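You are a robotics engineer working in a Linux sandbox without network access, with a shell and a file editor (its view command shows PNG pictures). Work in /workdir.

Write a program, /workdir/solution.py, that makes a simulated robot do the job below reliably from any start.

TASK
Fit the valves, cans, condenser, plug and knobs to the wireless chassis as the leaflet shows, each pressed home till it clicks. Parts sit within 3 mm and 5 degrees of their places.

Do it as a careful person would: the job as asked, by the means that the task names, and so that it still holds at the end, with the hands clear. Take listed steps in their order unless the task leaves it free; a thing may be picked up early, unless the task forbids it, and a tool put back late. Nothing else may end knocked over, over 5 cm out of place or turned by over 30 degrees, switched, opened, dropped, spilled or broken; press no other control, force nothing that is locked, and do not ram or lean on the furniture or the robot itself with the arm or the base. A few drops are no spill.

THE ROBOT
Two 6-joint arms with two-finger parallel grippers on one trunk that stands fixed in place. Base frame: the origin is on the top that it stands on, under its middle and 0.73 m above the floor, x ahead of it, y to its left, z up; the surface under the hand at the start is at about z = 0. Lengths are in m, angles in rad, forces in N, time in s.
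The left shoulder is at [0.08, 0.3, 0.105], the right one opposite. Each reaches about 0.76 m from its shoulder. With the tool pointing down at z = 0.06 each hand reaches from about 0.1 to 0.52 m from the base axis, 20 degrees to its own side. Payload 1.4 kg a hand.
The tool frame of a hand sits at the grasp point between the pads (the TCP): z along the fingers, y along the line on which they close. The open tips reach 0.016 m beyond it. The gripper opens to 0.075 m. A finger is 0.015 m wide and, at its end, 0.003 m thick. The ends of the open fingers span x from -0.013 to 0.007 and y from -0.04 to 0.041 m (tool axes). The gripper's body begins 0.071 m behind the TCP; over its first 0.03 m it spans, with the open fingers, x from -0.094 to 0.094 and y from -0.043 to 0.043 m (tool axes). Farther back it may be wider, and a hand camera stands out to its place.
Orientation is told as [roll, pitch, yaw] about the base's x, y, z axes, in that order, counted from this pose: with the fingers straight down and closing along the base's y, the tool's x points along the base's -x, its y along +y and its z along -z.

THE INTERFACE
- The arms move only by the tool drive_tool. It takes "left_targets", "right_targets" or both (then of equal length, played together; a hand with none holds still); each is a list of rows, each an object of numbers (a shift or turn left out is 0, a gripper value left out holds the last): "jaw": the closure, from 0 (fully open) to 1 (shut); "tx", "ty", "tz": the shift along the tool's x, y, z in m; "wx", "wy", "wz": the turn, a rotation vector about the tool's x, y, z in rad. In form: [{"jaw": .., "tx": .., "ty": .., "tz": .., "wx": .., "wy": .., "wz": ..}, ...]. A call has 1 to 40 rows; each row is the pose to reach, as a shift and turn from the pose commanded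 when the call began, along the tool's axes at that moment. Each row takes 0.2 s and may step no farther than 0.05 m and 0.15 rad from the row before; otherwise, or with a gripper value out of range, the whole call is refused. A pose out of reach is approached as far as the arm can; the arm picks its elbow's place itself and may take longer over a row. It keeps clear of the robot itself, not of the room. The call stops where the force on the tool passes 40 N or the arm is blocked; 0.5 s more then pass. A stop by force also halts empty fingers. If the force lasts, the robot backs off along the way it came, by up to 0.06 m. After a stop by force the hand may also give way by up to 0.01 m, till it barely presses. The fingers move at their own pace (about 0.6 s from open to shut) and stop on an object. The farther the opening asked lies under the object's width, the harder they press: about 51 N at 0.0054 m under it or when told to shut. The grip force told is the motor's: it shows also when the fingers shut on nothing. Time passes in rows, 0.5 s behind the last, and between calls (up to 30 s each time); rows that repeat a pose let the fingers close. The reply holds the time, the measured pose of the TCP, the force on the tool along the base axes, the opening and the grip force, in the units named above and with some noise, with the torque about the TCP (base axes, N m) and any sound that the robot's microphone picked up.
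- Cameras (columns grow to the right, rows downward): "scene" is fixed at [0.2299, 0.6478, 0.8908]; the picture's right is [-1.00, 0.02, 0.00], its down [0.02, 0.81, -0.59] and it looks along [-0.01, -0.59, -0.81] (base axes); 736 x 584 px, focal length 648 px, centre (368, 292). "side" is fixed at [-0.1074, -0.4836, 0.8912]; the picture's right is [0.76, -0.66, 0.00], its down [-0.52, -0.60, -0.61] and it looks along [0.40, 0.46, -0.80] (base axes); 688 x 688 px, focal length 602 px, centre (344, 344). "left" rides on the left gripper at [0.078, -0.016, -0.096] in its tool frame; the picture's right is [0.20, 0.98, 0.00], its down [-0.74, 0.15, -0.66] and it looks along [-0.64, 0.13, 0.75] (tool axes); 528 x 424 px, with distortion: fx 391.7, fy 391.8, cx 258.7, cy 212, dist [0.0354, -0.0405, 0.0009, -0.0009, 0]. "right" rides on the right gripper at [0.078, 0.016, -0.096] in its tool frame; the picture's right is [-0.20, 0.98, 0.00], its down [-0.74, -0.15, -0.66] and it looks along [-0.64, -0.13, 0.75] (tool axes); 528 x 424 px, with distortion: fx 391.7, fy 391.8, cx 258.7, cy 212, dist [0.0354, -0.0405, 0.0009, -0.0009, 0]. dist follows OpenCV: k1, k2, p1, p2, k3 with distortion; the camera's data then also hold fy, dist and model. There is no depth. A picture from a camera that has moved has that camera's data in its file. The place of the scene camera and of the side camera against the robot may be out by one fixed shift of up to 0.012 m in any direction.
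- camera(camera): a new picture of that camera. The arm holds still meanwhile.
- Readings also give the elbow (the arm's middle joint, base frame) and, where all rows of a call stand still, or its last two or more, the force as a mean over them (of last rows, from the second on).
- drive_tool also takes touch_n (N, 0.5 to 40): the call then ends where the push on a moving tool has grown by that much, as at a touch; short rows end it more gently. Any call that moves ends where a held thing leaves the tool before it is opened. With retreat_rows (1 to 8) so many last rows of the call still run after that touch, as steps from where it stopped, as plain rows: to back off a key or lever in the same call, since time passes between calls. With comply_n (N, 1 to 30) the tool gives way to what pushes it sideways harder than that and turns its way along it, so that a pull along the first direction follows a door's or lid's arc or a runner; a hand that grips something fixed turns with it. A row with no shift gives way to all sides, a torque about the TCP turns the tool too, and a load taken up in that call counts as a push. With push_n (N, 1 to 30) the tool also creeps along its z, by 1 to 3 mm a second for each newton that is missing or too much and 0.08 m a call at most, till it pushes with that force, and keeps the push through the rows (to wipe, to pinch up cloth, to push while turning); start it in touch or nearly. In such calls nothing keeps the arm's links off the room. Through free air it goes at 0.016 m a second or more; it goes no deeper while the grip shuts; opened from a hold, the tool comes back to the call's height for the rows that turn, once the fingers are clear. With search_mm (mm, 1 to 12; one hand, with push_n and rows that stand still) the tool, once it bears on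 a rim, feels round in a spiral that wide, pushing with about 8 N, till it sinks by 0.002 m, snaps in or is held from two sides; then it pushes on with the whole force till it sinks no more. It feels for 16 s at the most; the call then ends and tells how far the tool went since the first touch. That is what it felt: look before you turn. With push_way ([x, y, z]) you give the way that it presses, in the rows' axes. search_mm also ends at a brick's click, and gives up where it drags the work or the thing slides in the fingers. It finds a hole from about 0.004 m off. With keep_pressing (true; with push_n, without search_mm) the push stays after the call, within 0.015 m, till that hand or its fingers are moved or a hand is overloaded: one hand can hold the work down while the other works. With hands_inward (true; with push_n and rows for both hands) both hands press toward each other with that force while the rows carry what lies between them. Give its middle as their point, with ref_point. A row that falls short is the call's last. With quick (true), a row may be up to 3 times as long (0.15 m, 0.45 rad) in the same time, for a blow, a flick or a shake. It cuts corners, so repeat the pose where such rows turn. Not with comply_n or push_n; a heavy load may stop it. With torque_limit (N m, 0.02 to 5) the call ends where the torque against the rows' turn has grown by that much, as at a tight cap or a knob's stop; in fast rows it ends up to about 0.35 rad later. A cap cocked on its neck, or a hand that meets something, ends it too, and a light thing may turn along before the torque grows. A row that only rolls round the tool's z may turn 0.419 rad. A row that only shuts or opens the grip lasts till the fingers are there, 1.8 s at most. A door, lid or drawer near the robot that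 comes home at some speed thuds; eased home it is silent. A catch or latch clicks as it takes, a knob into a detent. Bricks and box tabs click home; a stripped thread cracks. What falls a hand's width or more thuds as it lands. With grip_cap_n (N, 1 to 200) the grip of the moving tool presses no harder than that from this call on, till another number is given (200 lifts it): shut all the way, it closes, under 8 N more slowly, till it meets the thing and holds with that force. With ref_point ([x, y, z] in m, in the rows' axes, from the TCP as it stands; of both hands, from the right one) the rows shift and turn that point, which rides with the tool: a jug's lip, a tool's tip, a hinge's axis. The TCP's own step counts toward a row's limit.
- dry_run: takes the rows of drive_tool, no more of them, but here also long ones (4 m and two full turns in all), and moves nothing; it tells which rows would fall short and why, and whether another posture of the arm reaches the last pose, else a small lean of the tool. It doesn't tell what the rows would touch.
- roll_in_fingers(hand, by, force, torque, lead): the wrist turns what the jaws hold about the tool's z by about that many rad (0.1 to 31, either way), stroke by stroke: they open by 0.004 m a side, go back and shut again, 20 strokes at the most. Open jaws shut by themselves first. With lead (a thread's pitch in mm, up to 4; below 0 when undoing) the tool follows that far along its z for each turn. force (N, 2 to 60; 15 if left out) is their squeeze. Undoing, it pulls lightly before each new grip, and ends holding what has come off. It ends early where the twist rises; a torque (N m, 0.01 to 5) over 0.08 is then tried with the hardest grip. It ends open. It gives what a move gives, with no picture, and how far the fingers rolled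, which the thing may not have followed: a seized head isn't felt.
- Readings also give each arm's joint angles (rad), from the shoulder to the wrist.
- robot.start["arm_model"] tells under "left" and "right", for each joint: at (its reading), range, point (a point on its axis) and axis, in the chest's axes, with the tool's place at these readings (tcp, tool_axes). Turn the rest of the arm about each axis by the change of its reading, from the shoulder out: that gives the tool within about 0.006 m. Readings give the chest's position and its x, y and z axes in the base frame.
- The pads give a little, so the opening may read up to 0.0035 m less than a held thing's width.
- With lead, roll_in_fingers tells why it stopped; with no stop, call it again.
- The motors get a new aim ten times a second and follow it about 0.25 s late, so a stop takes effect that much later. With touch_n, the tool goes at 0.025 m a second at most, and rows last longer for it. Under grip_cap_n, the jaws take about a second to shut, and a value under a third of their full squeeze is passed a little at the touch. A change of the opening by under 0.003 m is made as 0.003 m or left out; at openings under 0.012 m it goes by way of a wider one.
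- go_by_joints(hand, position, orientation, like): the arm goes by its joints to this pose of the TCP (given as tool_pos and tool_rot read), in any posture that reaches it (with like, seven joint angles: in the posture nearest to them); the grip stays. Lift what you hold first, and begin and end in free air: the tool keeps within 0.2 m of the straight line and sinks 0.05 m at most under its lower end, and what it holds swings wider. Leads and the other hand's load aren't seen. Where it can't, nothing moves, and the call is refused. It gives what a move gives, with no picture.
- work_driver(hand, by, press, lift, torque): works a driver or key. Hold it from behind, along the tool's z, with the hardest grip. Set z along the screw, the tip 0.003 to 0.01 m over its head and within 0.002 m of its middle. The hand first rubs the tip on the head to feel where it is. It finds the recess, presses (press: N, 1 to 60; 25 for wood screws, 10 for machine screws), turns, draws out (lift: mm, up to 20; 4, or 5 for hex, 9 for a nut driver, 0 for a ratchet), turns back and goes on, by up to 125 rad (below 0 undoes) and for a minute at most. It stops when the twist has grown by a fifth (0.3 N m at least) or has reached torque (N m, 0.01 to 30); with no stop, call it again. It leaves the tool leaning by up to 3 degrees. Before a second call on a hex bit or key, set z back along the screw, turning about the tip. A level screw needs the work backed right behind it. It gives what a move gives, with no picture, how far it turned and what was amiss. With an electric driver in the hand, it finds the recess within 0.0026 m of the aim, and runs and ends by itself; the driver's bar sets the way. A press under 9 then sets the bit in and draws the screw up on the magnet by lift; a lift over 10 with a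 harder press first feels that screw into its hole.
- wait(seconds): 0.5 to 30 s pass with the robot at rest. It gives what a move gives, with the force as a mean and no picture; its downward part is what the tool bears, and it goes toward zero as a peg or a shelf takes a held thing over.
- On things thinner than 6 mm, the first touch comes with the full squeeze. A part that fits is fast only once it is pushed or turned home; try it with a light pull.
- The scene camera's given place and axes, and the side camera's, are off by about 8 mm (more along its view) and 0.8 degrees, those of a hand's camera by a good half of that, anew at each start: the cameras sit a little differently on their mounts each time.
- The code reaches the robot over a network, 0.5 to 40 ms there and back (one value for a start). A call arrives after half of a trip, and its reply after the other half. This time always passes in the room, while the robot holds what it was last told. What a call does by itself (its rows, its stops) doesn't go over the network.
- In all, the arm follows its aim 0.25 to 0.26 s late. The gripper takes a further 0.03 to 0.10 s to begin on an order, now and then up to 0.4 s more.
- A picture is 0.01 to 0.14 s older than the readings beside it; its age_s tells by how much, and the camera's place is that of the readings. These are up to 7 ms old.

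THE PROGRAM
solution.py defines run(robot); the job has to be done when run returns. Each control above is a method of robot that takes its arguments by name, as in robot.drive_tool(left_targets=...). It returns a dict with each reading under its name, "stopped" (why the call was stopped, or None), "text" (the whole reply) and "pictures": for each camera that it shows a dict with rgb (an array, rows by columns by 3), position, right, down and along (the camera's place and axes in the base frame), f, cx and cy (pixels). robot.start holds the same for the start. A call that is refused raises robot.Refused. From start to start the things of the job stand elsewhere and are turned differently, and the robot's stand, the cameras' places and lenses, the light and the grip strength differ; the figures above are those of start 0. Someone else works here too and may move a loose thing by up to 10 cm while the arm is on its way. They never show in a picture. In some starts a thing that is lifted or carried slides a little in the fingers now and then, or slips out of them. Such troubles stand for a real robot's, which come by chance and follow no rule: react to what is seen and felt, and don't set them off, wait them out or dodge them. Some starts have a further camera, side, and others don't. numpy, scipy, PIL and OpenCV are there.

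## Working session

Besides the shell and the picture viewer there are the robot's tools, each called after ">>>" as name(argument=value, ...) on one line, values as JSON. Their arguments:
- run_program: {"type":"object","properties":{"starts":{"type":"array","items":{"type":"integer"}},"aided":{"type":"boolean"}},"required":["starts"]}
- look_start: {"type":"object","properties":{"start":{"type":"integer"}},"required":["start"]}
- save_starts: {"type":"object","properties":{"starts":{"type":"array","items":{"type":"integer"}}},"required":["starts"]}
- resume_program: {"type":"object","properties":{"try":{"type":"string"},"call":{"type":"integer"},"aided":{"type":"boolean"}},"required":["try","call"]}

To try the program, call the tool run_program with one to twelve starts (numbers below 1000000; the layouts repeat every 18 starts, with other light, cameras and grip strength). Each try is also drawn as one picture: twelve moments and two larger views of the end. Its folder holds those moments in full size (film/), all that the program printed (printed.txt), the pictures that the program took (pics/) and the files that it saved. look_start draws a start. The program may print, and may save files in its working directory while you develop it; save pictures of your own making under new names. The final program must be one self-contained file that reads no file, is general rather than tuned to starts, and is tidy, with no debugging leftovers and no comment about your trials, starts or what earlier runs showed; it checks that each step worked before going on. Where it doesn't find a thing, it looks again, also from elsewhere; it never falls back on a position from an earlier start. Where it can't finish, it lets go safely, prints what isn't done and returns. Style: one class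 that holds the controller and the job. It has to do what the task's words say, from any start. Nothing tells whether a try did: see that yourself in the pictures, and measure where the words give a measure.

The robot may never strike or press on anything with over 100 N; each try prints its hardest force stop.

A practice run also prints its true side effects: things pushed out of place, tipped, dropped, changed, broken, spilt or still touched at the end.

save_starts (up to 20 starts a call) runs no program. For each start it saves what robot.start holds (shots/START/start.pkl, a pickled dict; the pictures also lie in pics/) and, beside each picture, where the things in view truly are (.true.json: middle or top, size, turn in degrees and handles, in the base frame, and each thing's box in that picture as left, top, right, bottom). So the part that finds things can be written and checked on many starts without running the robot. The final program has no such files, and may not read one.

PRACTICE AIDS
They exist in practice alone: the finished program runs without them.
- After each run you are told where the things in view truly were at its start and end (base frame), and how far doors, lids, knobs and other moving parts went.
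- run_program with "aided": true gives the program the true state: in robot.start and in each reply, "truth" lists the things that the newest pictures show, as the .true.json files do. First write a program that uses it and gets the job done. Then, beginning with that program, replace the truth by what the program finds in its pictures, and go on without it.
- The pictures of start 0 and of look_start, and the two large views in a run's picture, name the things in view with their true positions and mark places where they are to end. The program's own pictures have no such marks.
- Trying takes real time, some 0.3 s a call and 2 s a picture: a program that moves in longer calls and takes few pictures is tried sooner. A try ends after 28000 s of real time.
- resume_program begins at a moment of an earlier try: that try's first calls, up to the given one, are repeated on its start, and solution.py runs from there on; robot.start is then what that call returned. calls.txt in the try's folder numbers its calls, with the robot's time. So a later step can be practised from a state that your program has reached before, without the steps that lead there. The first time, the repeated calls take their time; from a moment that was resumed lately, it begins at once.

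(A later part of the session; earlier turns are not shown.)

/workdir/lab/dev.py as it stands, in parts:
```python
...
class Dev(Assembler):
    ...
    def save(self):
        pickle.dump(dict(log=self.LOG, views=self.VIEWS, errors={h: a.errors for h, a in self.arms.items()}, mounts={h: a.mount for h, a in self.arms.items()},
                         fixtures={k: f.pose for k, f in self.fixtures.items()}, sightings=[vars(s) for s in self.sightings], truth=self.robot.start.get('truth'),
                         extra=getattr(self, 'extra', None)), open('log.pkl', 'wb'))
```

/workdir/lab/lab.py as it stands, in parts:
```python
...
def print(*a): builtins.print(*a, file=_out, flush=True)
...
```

View /workdir/tmp/ends036.png

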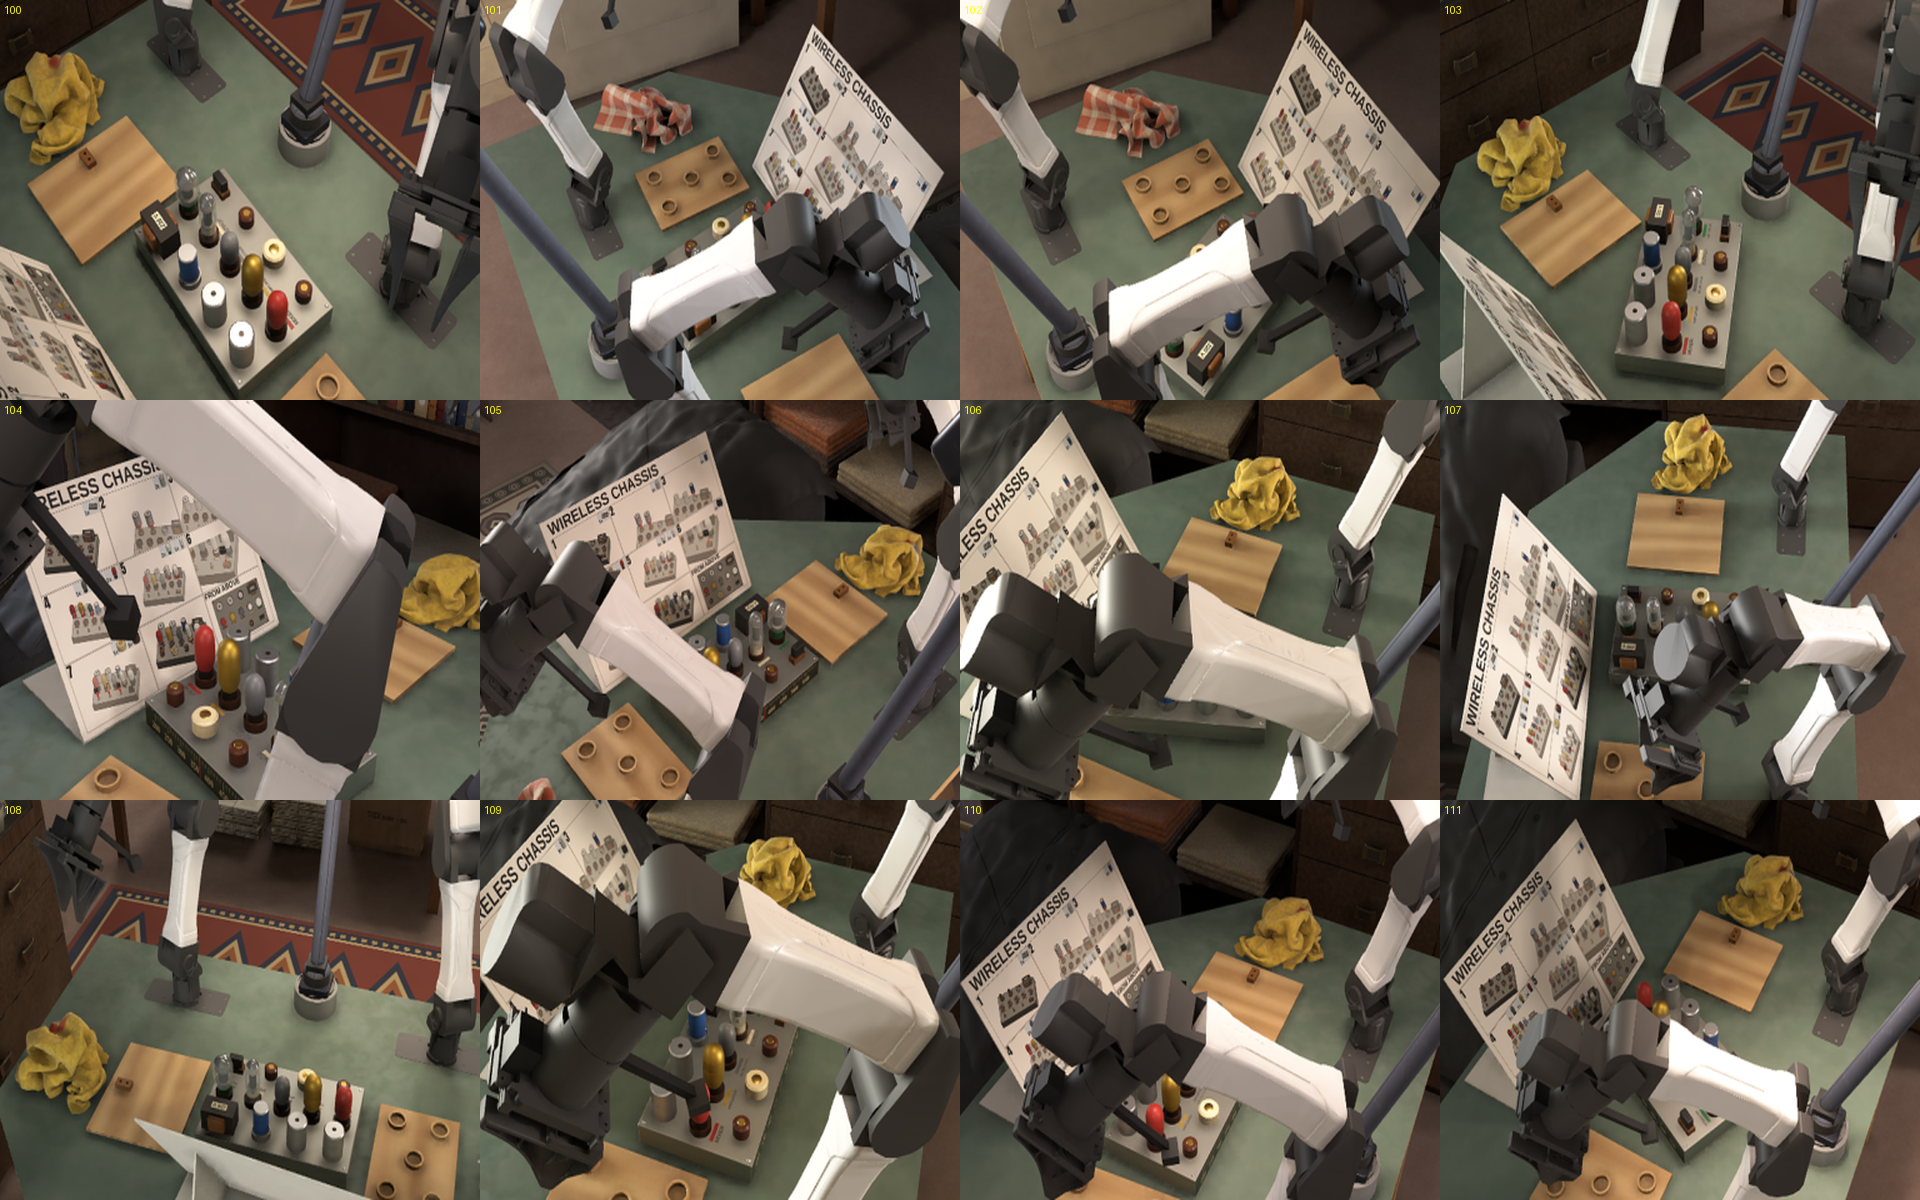

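```bash
cd /workdir; ls tmp | grep -i "leaf\|plug" | head; ls runs/036_start110/pics | tail -30 | tr '\n' ' '; grep -n '"plug"' solution.py | cut -c1-220
```

```text
shp_plug.pkl
903_right.json 903_right.png 914_right.json 914_right.png 920_right.json 920_right.png 925_right.json 925_right.png 928_right.json 928_right.png 931_right.json 931_right.png 934_right.json 934_right.png 938_right.json 938_right.png 943_right.json 943_right.png 945_right.json 945_right.png 951_right.json 951_right.png 958_right.json 958_right.png 962_right.json 962_right.png 971_right.json 971_right.png 977_right.json 977_right.png 336:    "plug": make_shape([piece("black", bevelled((6.7, 13.8, 9.8), 1, 20))]
354:    ("plug", (115, -64, 41), SOCKET),
1670:        if part.name == "plug":   # its body hides its pins from straight above
```

>>> run_program(starts=[112,113,114,115,116,117], aided=false)

```text
start 112: the program ran to its end; ended at 1598 s after 943 calls; force stops 1, the hardest at 40 N; side effects: none; picture: runs/037_start112/film.png
truly, at the start (base frame, m): wireless chassis middle [0.296, 0.018, 0.04], turned 13.0 degrees; red valve middle [0.414, 0.385, 0.016], turned 111.0 degrees; gold valve middle [0.431, 0.241, 0.053], turned -88.0 degrees; grey valve middle [0.333, 0.348, 0.025], turned -73.0 degrees; slim glass valve middle [0.198, 0.319, 0.014], turned 175.0 degrees; fat glass valve middle [0.382, 0.213, 0.03], turned 41.0 degrees; screening can middle [0.324, -0.202, 0.029], turned -109.0 degrees; screening can middle [0.463, -0.331, 0.025], turned 37.0 degrees; blue condenser middle [0.475, -0.271, 0.02], turned -32.0 degrees; brown knob middle [0.447, -0.204, 0.02], turned 139.0 degrees; cream knob middle [0.34, -0.255, 0.02], turned -90.0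 degrees; brown knob middle [0.294, -0.333, 0.02], turned -27.0 degrees; black voltage plug middle [0.24, -0.217, 0.017], turned 61.0 degrees; valve board middle [0.355, 0.28, 0.01], turned -88.0 degrees; knob board middle [0.34, -0.275, 0.011], turned -90.0 degrees; checked cloth middle [0.329, 0.477, 0.022], its own corners [[0.297, 0.388, 0.001], [0.412, 0.454, 0.001], [0.427, 0.48, 0.001], [0.192, 0.529, 0.001]], 28% lying open
truly, at the end (base frame, m): wireless chassis middle [0.296, 0.018, 0.04], turned 13.0 degrees; red valve middle [0.178, -0.008, 0.081], turned -91.0 degrees; gold valve middle [0.238, 0.005, 0.085], turned -152.0 degrees; grey valve middle [0.296, 0.018, 0.076], turned -180.0 degrees; slim glass valve middle [0.355, 0.032, 0.086], turned 11.0 degrees; fat glass valve middle [0.413, 0.045, 0.082], turned 146.0 degrees; screening can middle [0.238, 0.07, 0.066], turned -20.0 degrees; screening can middle [0.17, 0.054, 0.066], turned -155.0 degrees; blue condenser middle [0.307, 0.085, 0.07], turned -132.0 degrees; brown knob middle [0.349, -0.036, 0.056], turned -15.0 degrees; cream knob middle [0.276, -0.052, 0.056], turned -97.0 degrees; black voltage plug middle [0.422, -0.019, 0.056], turned 13.0 degrees; yellow shirt middle [0.317, -0.479, 0.024], its own corners (two of the hem, then the upper outer ends) [[0.221, -0.466, 0.005], [0.403, -0.391, 0.003], [0.36, -0.454, 0.008], [0.323, -0.534, 0.003]], the middle of its top edge [0.293, -0.413, 0.001], 20% lying open; checked cloth middle [0.329, 0.477, 0.021], its own corners [[0.297, 0.388, 0.001], [0.411, 0.454, 0.001], [0.427, 0.481, 0.001], [0.192, 0.529, 0.002]], 28% lying open; knob board middle [0.34, -0.275, 0.011], turned -90.0 degrees; valve board middle [0.355, 0.28, 0.01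], turned -88.0 degrees
All parts are fitted.

start 113: the program ran to its end; ended at 1677 s after 1017 calls; force stops 2, the hardest at 40 N; side effects: none; picture: runs/037_start113/film.png
truly, at the start (base frame, m): wireless chassis middle [0.308, -0.033, 0.04], turned -169.0 degrees; red valve middle [0.304, 0.392, 0.016], turned 93.0 degrees; gold valve middle [0.387, 0.388, 0.016], turned -101.0 degrees; grey valve middle [0.436, 0.268, 0.044], turned -103.0 degrees; slim glass valve middle [0.237, 0.207, 0.024], turned -19.0 degrees; fat glass valve middle [0.309, 0.183, 0.03], turned -11.0 degrees; screening can middle [0.415, -0.213, 0.036], turned -90.0 degrees; screening can middle [0.471, -0.234, 0.019], turned 94.0 degrees; blue condenser middle [0.431, -0.334, 0.025], turned 38.0 degrees; brown knob middle [0.275, -0.183, 0.02], turned 93.0 degrees; cream knob middle [0.34, -0.255, 0.02], turned -90.0 degrees; brown knob middle [0.263, -0.272, 0.02], turned -143.0 degrees; black voltage plug middle [0.242, -0.358, 0.017], turned 179.0 degrees; valve board middle [0.354, 0.244, 0.01], turned -103.0 degrees; knob board middle [0.34, -0.275, 0.011], turned -90.0 degrees; checked cloth middle [0.329, 0.478, 0.022], its own corners [[0.297, 0.388, 0.001], [0.413, 0.452, 0.001], [0.427, 0.48, 0.001], [0.192, 0.529, 0.001]], 28% lying open
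truly, at the end (base frame, m): wireless chassis middle [0.308, -0.033, 0.04], turned -169.0 degrees; red valve middle [0.426, -0.01, 0.081], turned -141.0 degrees; gold valve middle [0.367, -0.022, 0.085], turned -160.0 degrees; slim glass valve middle [0.249, -0.044, 0.086], turned 101.0 degrees; fat glass valve middle [0.19, -0.055, 0.082], turned 151.0 degrees; screening can middle [0.433, -0.074, 0.066], turned 42.0 degrees; screening can middle [0.364, -0.087, 0.066], turned -19.0 degrees; blue condenser middle [0.295, -0.1, 0.07], turned -54.0 degrees; brown knob middle [0.404, 0.05, 0.056], turned 29.0 degrees; cream knob middle [0.331, 0.036, 0.056], turned -94.0 degrees; brown knob middle [0.257, 0.022, 0.056], turned -87.0 degrees; black voltage plug middle [0.183, 0.009, 0.057], turned 11.0 degrees; yellow shirt middle [0.317, -0.479, 0.024], its own corners (two of the hem, then the upper outer ends) [[0.221, -0.466, 0.005], [0.403, -0.391, 0.003], [0.36, -0.454, 0.008], [0.323, -0.534, 0.003]], the middle of its top edge [0.293, -0.413, 0.001], 20% lying open; checked cloth middle [0.329, 0.478, 0.021], its own corners [[0.297, 0.388, 0.001], [0.413, 0.452, 0.001], [0.427, 0.48, 0.001], [0.192, 0.529, 0.002]], 28% lying open; knob board middle [0.34, -0.275, 0.011], turned -90.0 degrees; valve board middle [0.354, 0.244, 0.01], turned -103.0 degrees
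All parts are fitted.

start 114: the program ran to its end; ended at 1890 s after 1092 calls; force stops 0; side effects: none; picture: runs/037_start114/film.png
truly, at the start (base frame, m): wireless chassis middle [0.373, 0.011, 0.04], turned -92.0 degrees; red valve middle [0.233, 0.357, 0.02], turned -170.0 degrees; gold valve middle [0.337, 0.327, 0.027], turned -31.0 degrees; grey valve middle [0.433, 0.31, 0.044], turned -93.0 degrees; slim glass valve middle [0.279, 0.235, 0.054], turned -93.0 degrees; fat glass valve middle [0.369, 0.229, 0.029], turned -102.0 degrees; screening can middle [0.405, -0.189, 0.029], turned -56.0 degrees; screening can middle [0.415, -0.275, 0.036], turned -90.0 degrees; blue condenser middle [0.475, -0.254, 0.015], turned -89.0 degrees; brown knob middle [0.268, -0.167, 0.013], turned -178.0 degrees; cream knob middle [0.316, -0.229, 0.02], turned -113.0 degrees; brown knob middle [0.265, -0.305, 0.02], turned -90.0 degrees; black voltage plug middle [0.312, -0.348, 0.017], turned 75.0 degrees; valve board middle [0.356, 0.272, 0.01], turned -93.0 degrees; knob board middle [0.34, -0.275, 0.011], turned -90.0 degrees; checked cloth middle [0.329, 0.477, 0.022], its own corners [[0.297, 0.388, 0.001], [0.413, 0.452, 0.001], [0.427, 0.48, 0.001], [0.192, 0.529, 0.001]], 28% lying open
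truly, at the end (base frame, m): wireless chassis middle [0.373, 0.011, 0.04], turned -92.0 degrees; red valve middle [0.377, 0.131, 0.081], turned -118.0 degrees; gold valve middle [0.375, 0.071, 0.085], turned 63.0 degrees; grey valve middle [0.373, 0.011, 0.076], turned -20.0 degrees; slim glass valve middle [0.372, -0.049, 0.086], turned -65.0 degrees; fat glass valve middle [0.37, -0.11, 0.082], turned -85.0 degrees; screening can middle [0.44, 0.124, 0.066], turned -167.0 degrees; screening can middle [0.437, 0.054, 0.066], turned -108.0 degrees; blue condenser middle [0.435, -0.016, 0.07], turned 90.0 degrees; brown knob middle [0.312, 0.123, 0.056], turned 94.0 degrees; cream knob middle [0.31, 0.048, 0.056], turned 20.0 degrees; brown knob middle [0.308, -0.027, 0.056], turned -31.0 degrees; black voltage plug middle [0.305, -0.102, 0.056], turned 88.0 degrees; yellow shirt middle [0.317, -0.479, 0.024], its own corners (two of the hem, then the upper outer ends) [[0.221, -0.466, 0.005], [0.403, -0.391, 0.003], [0.36, -0.454, 0.008], [0.323, -0.534, 0.003]], the middle of its top edge [0.293, -0.413, 0.001], 20% lying open; checked cloth middle [0.33, 0.477, 0.022], its own corners [[0.297, 0.388, 0.001], [0.413, 0.452, 0.001], [0.428, 0.48, 0.001], [0.192, 0.529, 0.001]], 28% lying open; knob board middle [0.34, -0.275, 0.011], turned -90.0 degrees
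All parts are fitted.

start 115: the program ran to its end; ended at 1672 s after 964 calls; force stops 0; side effects: none; picture: runs/037_start115/film.png
truly, at the start (base frame, m): wireless chassis middle [0.308, -0.009, 0.04], turned -165.0 degrees; red valve middle [0.352, 0.317, 0.025], turned -99.0 degrees; gold valve middle [0.41, 0.236, 0.053], turned -90.0 degrees; grey valve middle [0.41, 0.32, 0.044], turned -90.0 degrees; slim glass valve middle [0.303, 0.217, 0.024], turned -3.0 degrees; fat glass valve middle [0.229, 0.252, 0.03], turned -26.0 degrees; screening can middle [0.419, -0.182, 0.028], turned 135.0 degrees; screening can middle [0.418, -0.329, 0.029], turned 179.0 degrees; blue condenser middle [0.477, -0.34, 0.02], turned -49.0 degrees; brown knob middle [0.219, -0.261, 0.015], turned 85.0 degrees; cream knob middle [0.303, -0.19, 0.02], turned 159.0 degrees; brown knob middle [0.265, -0.305, 0.02], turned -90.0 degrees; black voltage plug middle [0.374, -0.337, 0.017], turned -172.0 degrees; valve board middle [0.335, 0.278, 0.01], turned -90.0 degrees; knob board middle [0.34, -0.275, 0.011], turned -90.0 degrees; checked cloth middle [0.329, 0.477, 0.022], its own corners [[0.297, 0.388, 0.001], [0.413, 0.452, 0.001], [0.427, 0.48, 0.001], [0.192, 0.529, 0.001]], 28% lying open
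truly, at the end (base frame, m): wireless chassis middle [0.308, -0.009, 0.04], turned -165.0 degrees; red valve middle [0.424, 0.022, 0.081], turned 78.0 degrees; gold valve middle [0.366, 0.007, 0.085], turned -43.0 degrees; grey valve middle [0.308, -0.009, 0.076], turned -15.0 degrees; slim glass valve middle [0.25, -0.024, 0.086], turned 84.0 degrees; fat glass valve middle [0.192, -0.04, 0.082], turned 109.0 degrees; screening can middle [0.368, -0.058, 0.066], turned -74.0 degrees; screening can middle [0.435, -0.04, 0.066], turned -91.0 degrees; blue condenser middle [0.3, -0.076, 0.07], turned 22.0 degrees; brown knob middle [0.398, 0.081, 0.056], turned -84.0 degrees; cream knob middle [0.325, 0.062, 0.056], turned -126.0 degrees; brown knob middle [0.253, 0.042, 0.056], turned 2.0 degrees; black voltage plug middle [0.18, 0.023, 0.056], turned 15.0 degrees; yellow shirt middle [0.317, -0.479, 0.024], its own corners (two of the hem, then the upper outer ends) [[0.221, -0.466, 0.005], [0.403, -0.391, 0.003], [0.36, -0.454, 0.008], [0.323, -0.534, 0.003]], the middle of its top edge [0.293, -0.413, 0.001], 20% lying open; checked cloth middle [0.329, 0.477, 0.022], its own corners [[0.297, 0.388, 0.001], [0.413, 0.452, 0.001], [0.427, 0.48, 0.001], [0.192, 0.529, 0.001]], 28% lying open; knob board middle [0.34, -0.275, 0.011], turned -90.0 degrees
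All parts are fitted.

start 116: the program ran to its end; ended at 1799 s after 1024 calls; force stops 0; side effects: none; picture: runs/037_start116/film.png
truly, at the start (base frame, m): wireless chassis middle [0.33, 0.055, 0.04], turned -90.0 degrees; red valve middle [0.559, 0.386, 0.016], turned 9.0 degrees; gold valve middle [0.343, 0.259, 0.027], turned 160.0 degrees; grey valve middle [0.37, 0.384, 0.025], turned 101.0 degrees; slim glass valve middle [0.419, 0.32, 0.025], turned -63.0 degrees; fat glass valve middle [0.34, 0.332, 0.05], turned -98.0 degrees; screening can middle [0.415, -0.147, 0.029], turned 23.0 degrees; screening can middle [0.391, -0.23, 0.029], turned 38.0 degrees; blue condenser middle [0.503, -0.301, 0.015], turned -37.0 degrees; brown knob middle [0.235, -0.203, 0.02], turned 16.0 degrees; cream knob middle [0.325, -0.18, 0.02], turned -79.0 degrees; brown knob middle [0.25, -0.276, 0.02], turned 163.0 degrees; black voltage plug middle [0.34, -0.285, 0.026], turned -90.0 degrees; valve board middle [0.34, 0.332, 0.01], turned -98.0 degrees; knob board middle [0.34, -0.225, 0.011], turned -90.0 degrees; yellow shirt middle [0.317, -0.429, 0.024], its own corners (two of the hem, then the upper outer ends) [[0.221, -0.416, 0.005], [0.403, -0.341, 0.003], [0.36, -0.404, 0.008], [0.323, -0.484, 0.003]], the middle of its top edge [0.293, -0.363, 0.001], 20% lying open
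truly, at the end (base frame, m): wireless chassis middle [0.33, 0.055, 0.04], turned -90.0 degrees; red valve middle [0.33, 0.176, 0.081], turned 31.0 degrees; gold valve middle [0.331, 0.116, 0.085], turned -157.0 degrees; grey valve middle [0.33, 0.055, 0.076], turned 158.0 degrees; slim glass valve middle [0.33, -0.005, 0.086], turned -178.0 degrees; fat glass valve middle [0.33, -0.065, 0.082], turned -93.0 degrees; screening can middle [0.393, 0.17, 0.066], turned -165.0 degrees; screening can middle [0.393, 0.1, 0.066], turned -139.0 degrees; blue condenser middle [0.393, 0.03, 0.07], turned 149.0 degrees; brown knob middle [0.266, 0.165, 0.056], turned 77.0 degrees; cream knob middle [0.266, 0.09, 0.056], turned 2.0 degrees; brown knob middle [0.266, 0.015, 0.056], turned -164.0 degrees; black voltage plug middle [0.266, -0.06, 0.056], turned -90.0 degrees; yellow shirt middle [0.317, -0.429, 0.024], its own corners (two of the hem, then the upper outer ends) [[0.221, -0.416, 0.005], [0.403, -0.341, 0.003], [0.36, -0.404, 0.008], [0.323, -0.484, 0.003]], the middle of its top edge [0.293, -0.363, 0.001], 20% lying open; checked cloth middle [0.329, 0.527, 0.022], its own corners [[0.297, 0.438, 0.001], [0.413, 0.502, 0.001], [0.427, 0.53, 0.001], [0.192, 0.579, 0.001]], 28% lying open; valve board middle [0.34, 0.332, 0.01], turned -98.0 degrees
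Trouble: stopped in row 7 (right hand): the held thing left the tool; the commanded pose is now the measured one.
All parts are fitted.

start 117: the program ran to its end; ended at 1621 s after 949 calls; force stops 2, the hardest at 40 N; side effects: none; picture: runs/037_start117/film.png
truly, at the start (base frame, m): wireless chassis middle [0.33, -0.045, 0.04], turned -90.0 degrees; red valve middle [0.266, 0.264, 0.049], turned -91.0 degrees; gold valve middle [0.414, 0.178, 0.053], turned -91.0 degrees; grey valve middle [0.416, 0.262, 0.044], turned -91.0 degrees; slim glass valve middle [0.309, 0.198, 0.025], turned 24.0 degrees; fat glass valve middle [0.331, 0.294, 0.03], turned -33.0 degrees; screening can middle [0.429, -0.225, 0.029], turned 72.0 degrees; screening can middle [0.548, -0.427, 0.019], turned 143.0 degrees; blue condenser middle [0.382, -0.389, 0.025], turned 169.0 degrees; brown knob middle [0.258, -0.243, 0.02], turned -54.0 degrees; cream knob middle [0.337, -0.285, 0.02], turned 133.0 degrees; brown knob middle [0.288, -0.345, 0.02], turned -149.0 degrees; black voltage plug middle [0.223, -0.371, 0.01], turned -90.0 degrees; knob board middle [0.34, -0.325, 0.011], turned -90.0 degrees; valve board middle [0.34, 0.221, 0.01], turned -91.0 degrees; checked cloth middle [0.329, 0.427, 0.022], its own corners [[0.297, 0.338, 0.001], [0.413, 0.402, 0.001], [0.427, 0.43, 0.001], [0.192, 0.479, 0.001]], 28% lying open
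truly, at the end (base frame, m): wireless chassis middle [0.33, -0.045, 0.04], turned -90.0 degrees; red valve middle [0.33, 0.075, 0.081], turned -115.0 degrees; gold valve middle [0.33, 0.015, 0.085], turned -17.0 degrees; grey valve middle [0.33, -0.045, 0.076], turned -53.0 degrees; slim glass valve middle [0.33, -0.105, 0.086], turned -106.0 degrees; fat glass valve middle [0.33, -0.165, 0.082], turned -165.0 degrees; screening can middle [0.393, 0.07, 0.066], turned -153.0 degrees; screening can middle [0.393, 0.0, 0.066], turned 47.0 degrees; blue condenser middle [0.393, -0.07, 0.07], turned -84.0 degrees; brown knob middle [0.266, -0.085, 0.056], turned 80.0 degrees; cream knob middle [0.266, -0.01, 0.056], turned 27.0 degrees; brown knob middle [0.266, 0.065, 0.056], turned -136.0 degrees; black voltage plug middle [0.266, -0.16, 0.056], turned 90.0 degrees; checked cloth middle [0.329, 0.427, 0.022], its own corners [[0.297, 0.338, 0.001], [0.413, 0.402, 0.001], [0.427, 0.43, 0.001], [0.192, 0.479, 0.001]], 28% lying open; yellow shirt middle [0.317, -0.529, 0.024], its own corners (two of the hem, then the upper outer ends) [[0.221, -0.516, 0.005], [0.403, -0.441, 0.003], [0.36, -0.504, 0.008], [0.323, -0.584, 0.003]], the middle of its top edge [0.293, -0.463, 0.001], 20% lying open; knob board middle [0.34, -0.325, 0.011], turned -90.0 degrees
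All parts are fitted.
```

```bash
cd /workdir; python3 - <<'E'
from PIL import Image, ImageDraw
import glob,os
for s in (112,113):
    fs=sorted(glob.glob(f'runs/037_start{s}/pics/*.png'),key=lambda f:int(os.path.basename(f).split('_')[0]))
    print(s,[os.path.basename(f) for f in fs[-34:]])
    pick=fs[-34::3][-12:]
    out=Image.new('RGB',(4*480,3*385))
    for i,f in enumerate(pick):
        c=Image.open(f).convert('RGB').resize((480,385),Image.LANCZOS)
        ImageDraw.Draw(c).text((4,4),os.path.basename(f),fill=(255,255,0))
        out.paste(c,((i%4)*480,(i//4)*385))
    out.save(f'tmp/last{s}.png')
E
python3 - <<'E'
import re
s=open('/workdir/off/end036.py').read()
new='''D={
112:"296 18 13|178 -8 81,238 5 85,296 18 76,355 32 86,413 45 82,238 70 66,170 54 66,307 85 70,349 -36 56,276 -52 56,349 -36 56,422 -19 56|13",
113:"308 -33 -169|426 -10 81,367 -22 85,308 -33 76,249 -44 86,190 -55 82,433 -74 66,364 -87 66,295 -100 70,404 50 56,331 36 56,257 22 56,183 9 57|11",
114:"373 11 -92|377 131 81,375 71 85,373 11 76,372 -49 86,370 -110 82,440 124 66,437 54 66,435 -16 70,312 123 56,310 48 56,308 -27 56,305 -102 56|88",
115:"308 -9 -165|424 22 81,366 7 85,308 -9 76,250 -24 86,192 -40 82,368 -58 66,435 -40 66,300 -76 70,398 81 56,325 62 56,253 42 56,180 23 56|15",
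116:"330 55 -90|330 176 81,331 116 85,330 55 76,330 -5 86,330 -65 82,393 170 66,393 100 66,393 30 70,266 165 56,266 90 56,266 15 56,266 -60 56|-90",
117:"330 -45 -90|330 75 81,330 15 85,330 -45 76,330 -105 86,330 -165 82,393 70 66,393 0 66,393 -70 70,266 -85 56,266 -10 56,266 65 56,266 -160 56|90"}
'''
print("(112's second brown knob and 113's grey valve are placeholders here, not measurements)")
exec(s[:s.index('D={')]+new+s[s.index('N="red'):])
E
```

```text
112 ['837_right.png', '843_right.png', '845_right.png', '847_right.png', '855_right.png', '858_right.png', '868_right.png', '876_right.png', '881_right.png', '884_right.png', '886_right.png', '889_right.png', '891_right.png', '896_right.png', '898_right.png', '902_right.png', '909_right.png', '912_right.png', '920_right.png', '928_right.png', '932_right.png', '935_right.png', '937_right.png', '941_right.png', '943_right.png', '949_right.png', '952_right.png', '958_right.png', '967_right.png', '970_right.png', '980_right.png', '983_right.png', '994_right.png', '1000_right.png']
113 ['893_right.png', '896_right.png', '906_right.png', '909_right.png', '919_right.png', '922_right.png', '934_right.png', '941_right.png', '946_right.png', '949_right.png', '952_right.png', '956_right.png', '959_right.png', '965_right.png', '967_right.png', '972_right.png', '982_right.png', '985_right.png', '996_right.png', '1002_right.png', '1007_right.png', '1009_right.png', '1012_right.png', '1016_right.png', '1019_right.png', '1026_right.png', '1029_right.png', '1032_right.png', '1039_right.png', '1042_right.png', '1053_right.png', '1056_right.png', '1068_right.png', '1074_right.png']
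(112's second brown knob and 113's grey valve are placeholders here, not measurements)
112 worst 1.5 mm (red) dz max 0.0 plug yaw vs chassis 0.0
113 worst 1.5 mm (plug) dz max 1.0 plug yaw vs chassis 180.0
114 worst 1.6 mm (fat) dz max 0.0 plug yaw vs chassis 180.0
115 worst 0.5 mm (slim) dz max 0.0 plug yaw vs chassis 180.0
116 worst 1.4 mm (gold) dz max 0.0 plug yaw vs chassis 0.0
117 worst 0.0 mm (red) dz max 0.0 plug yaw vs chassis 180.0
```

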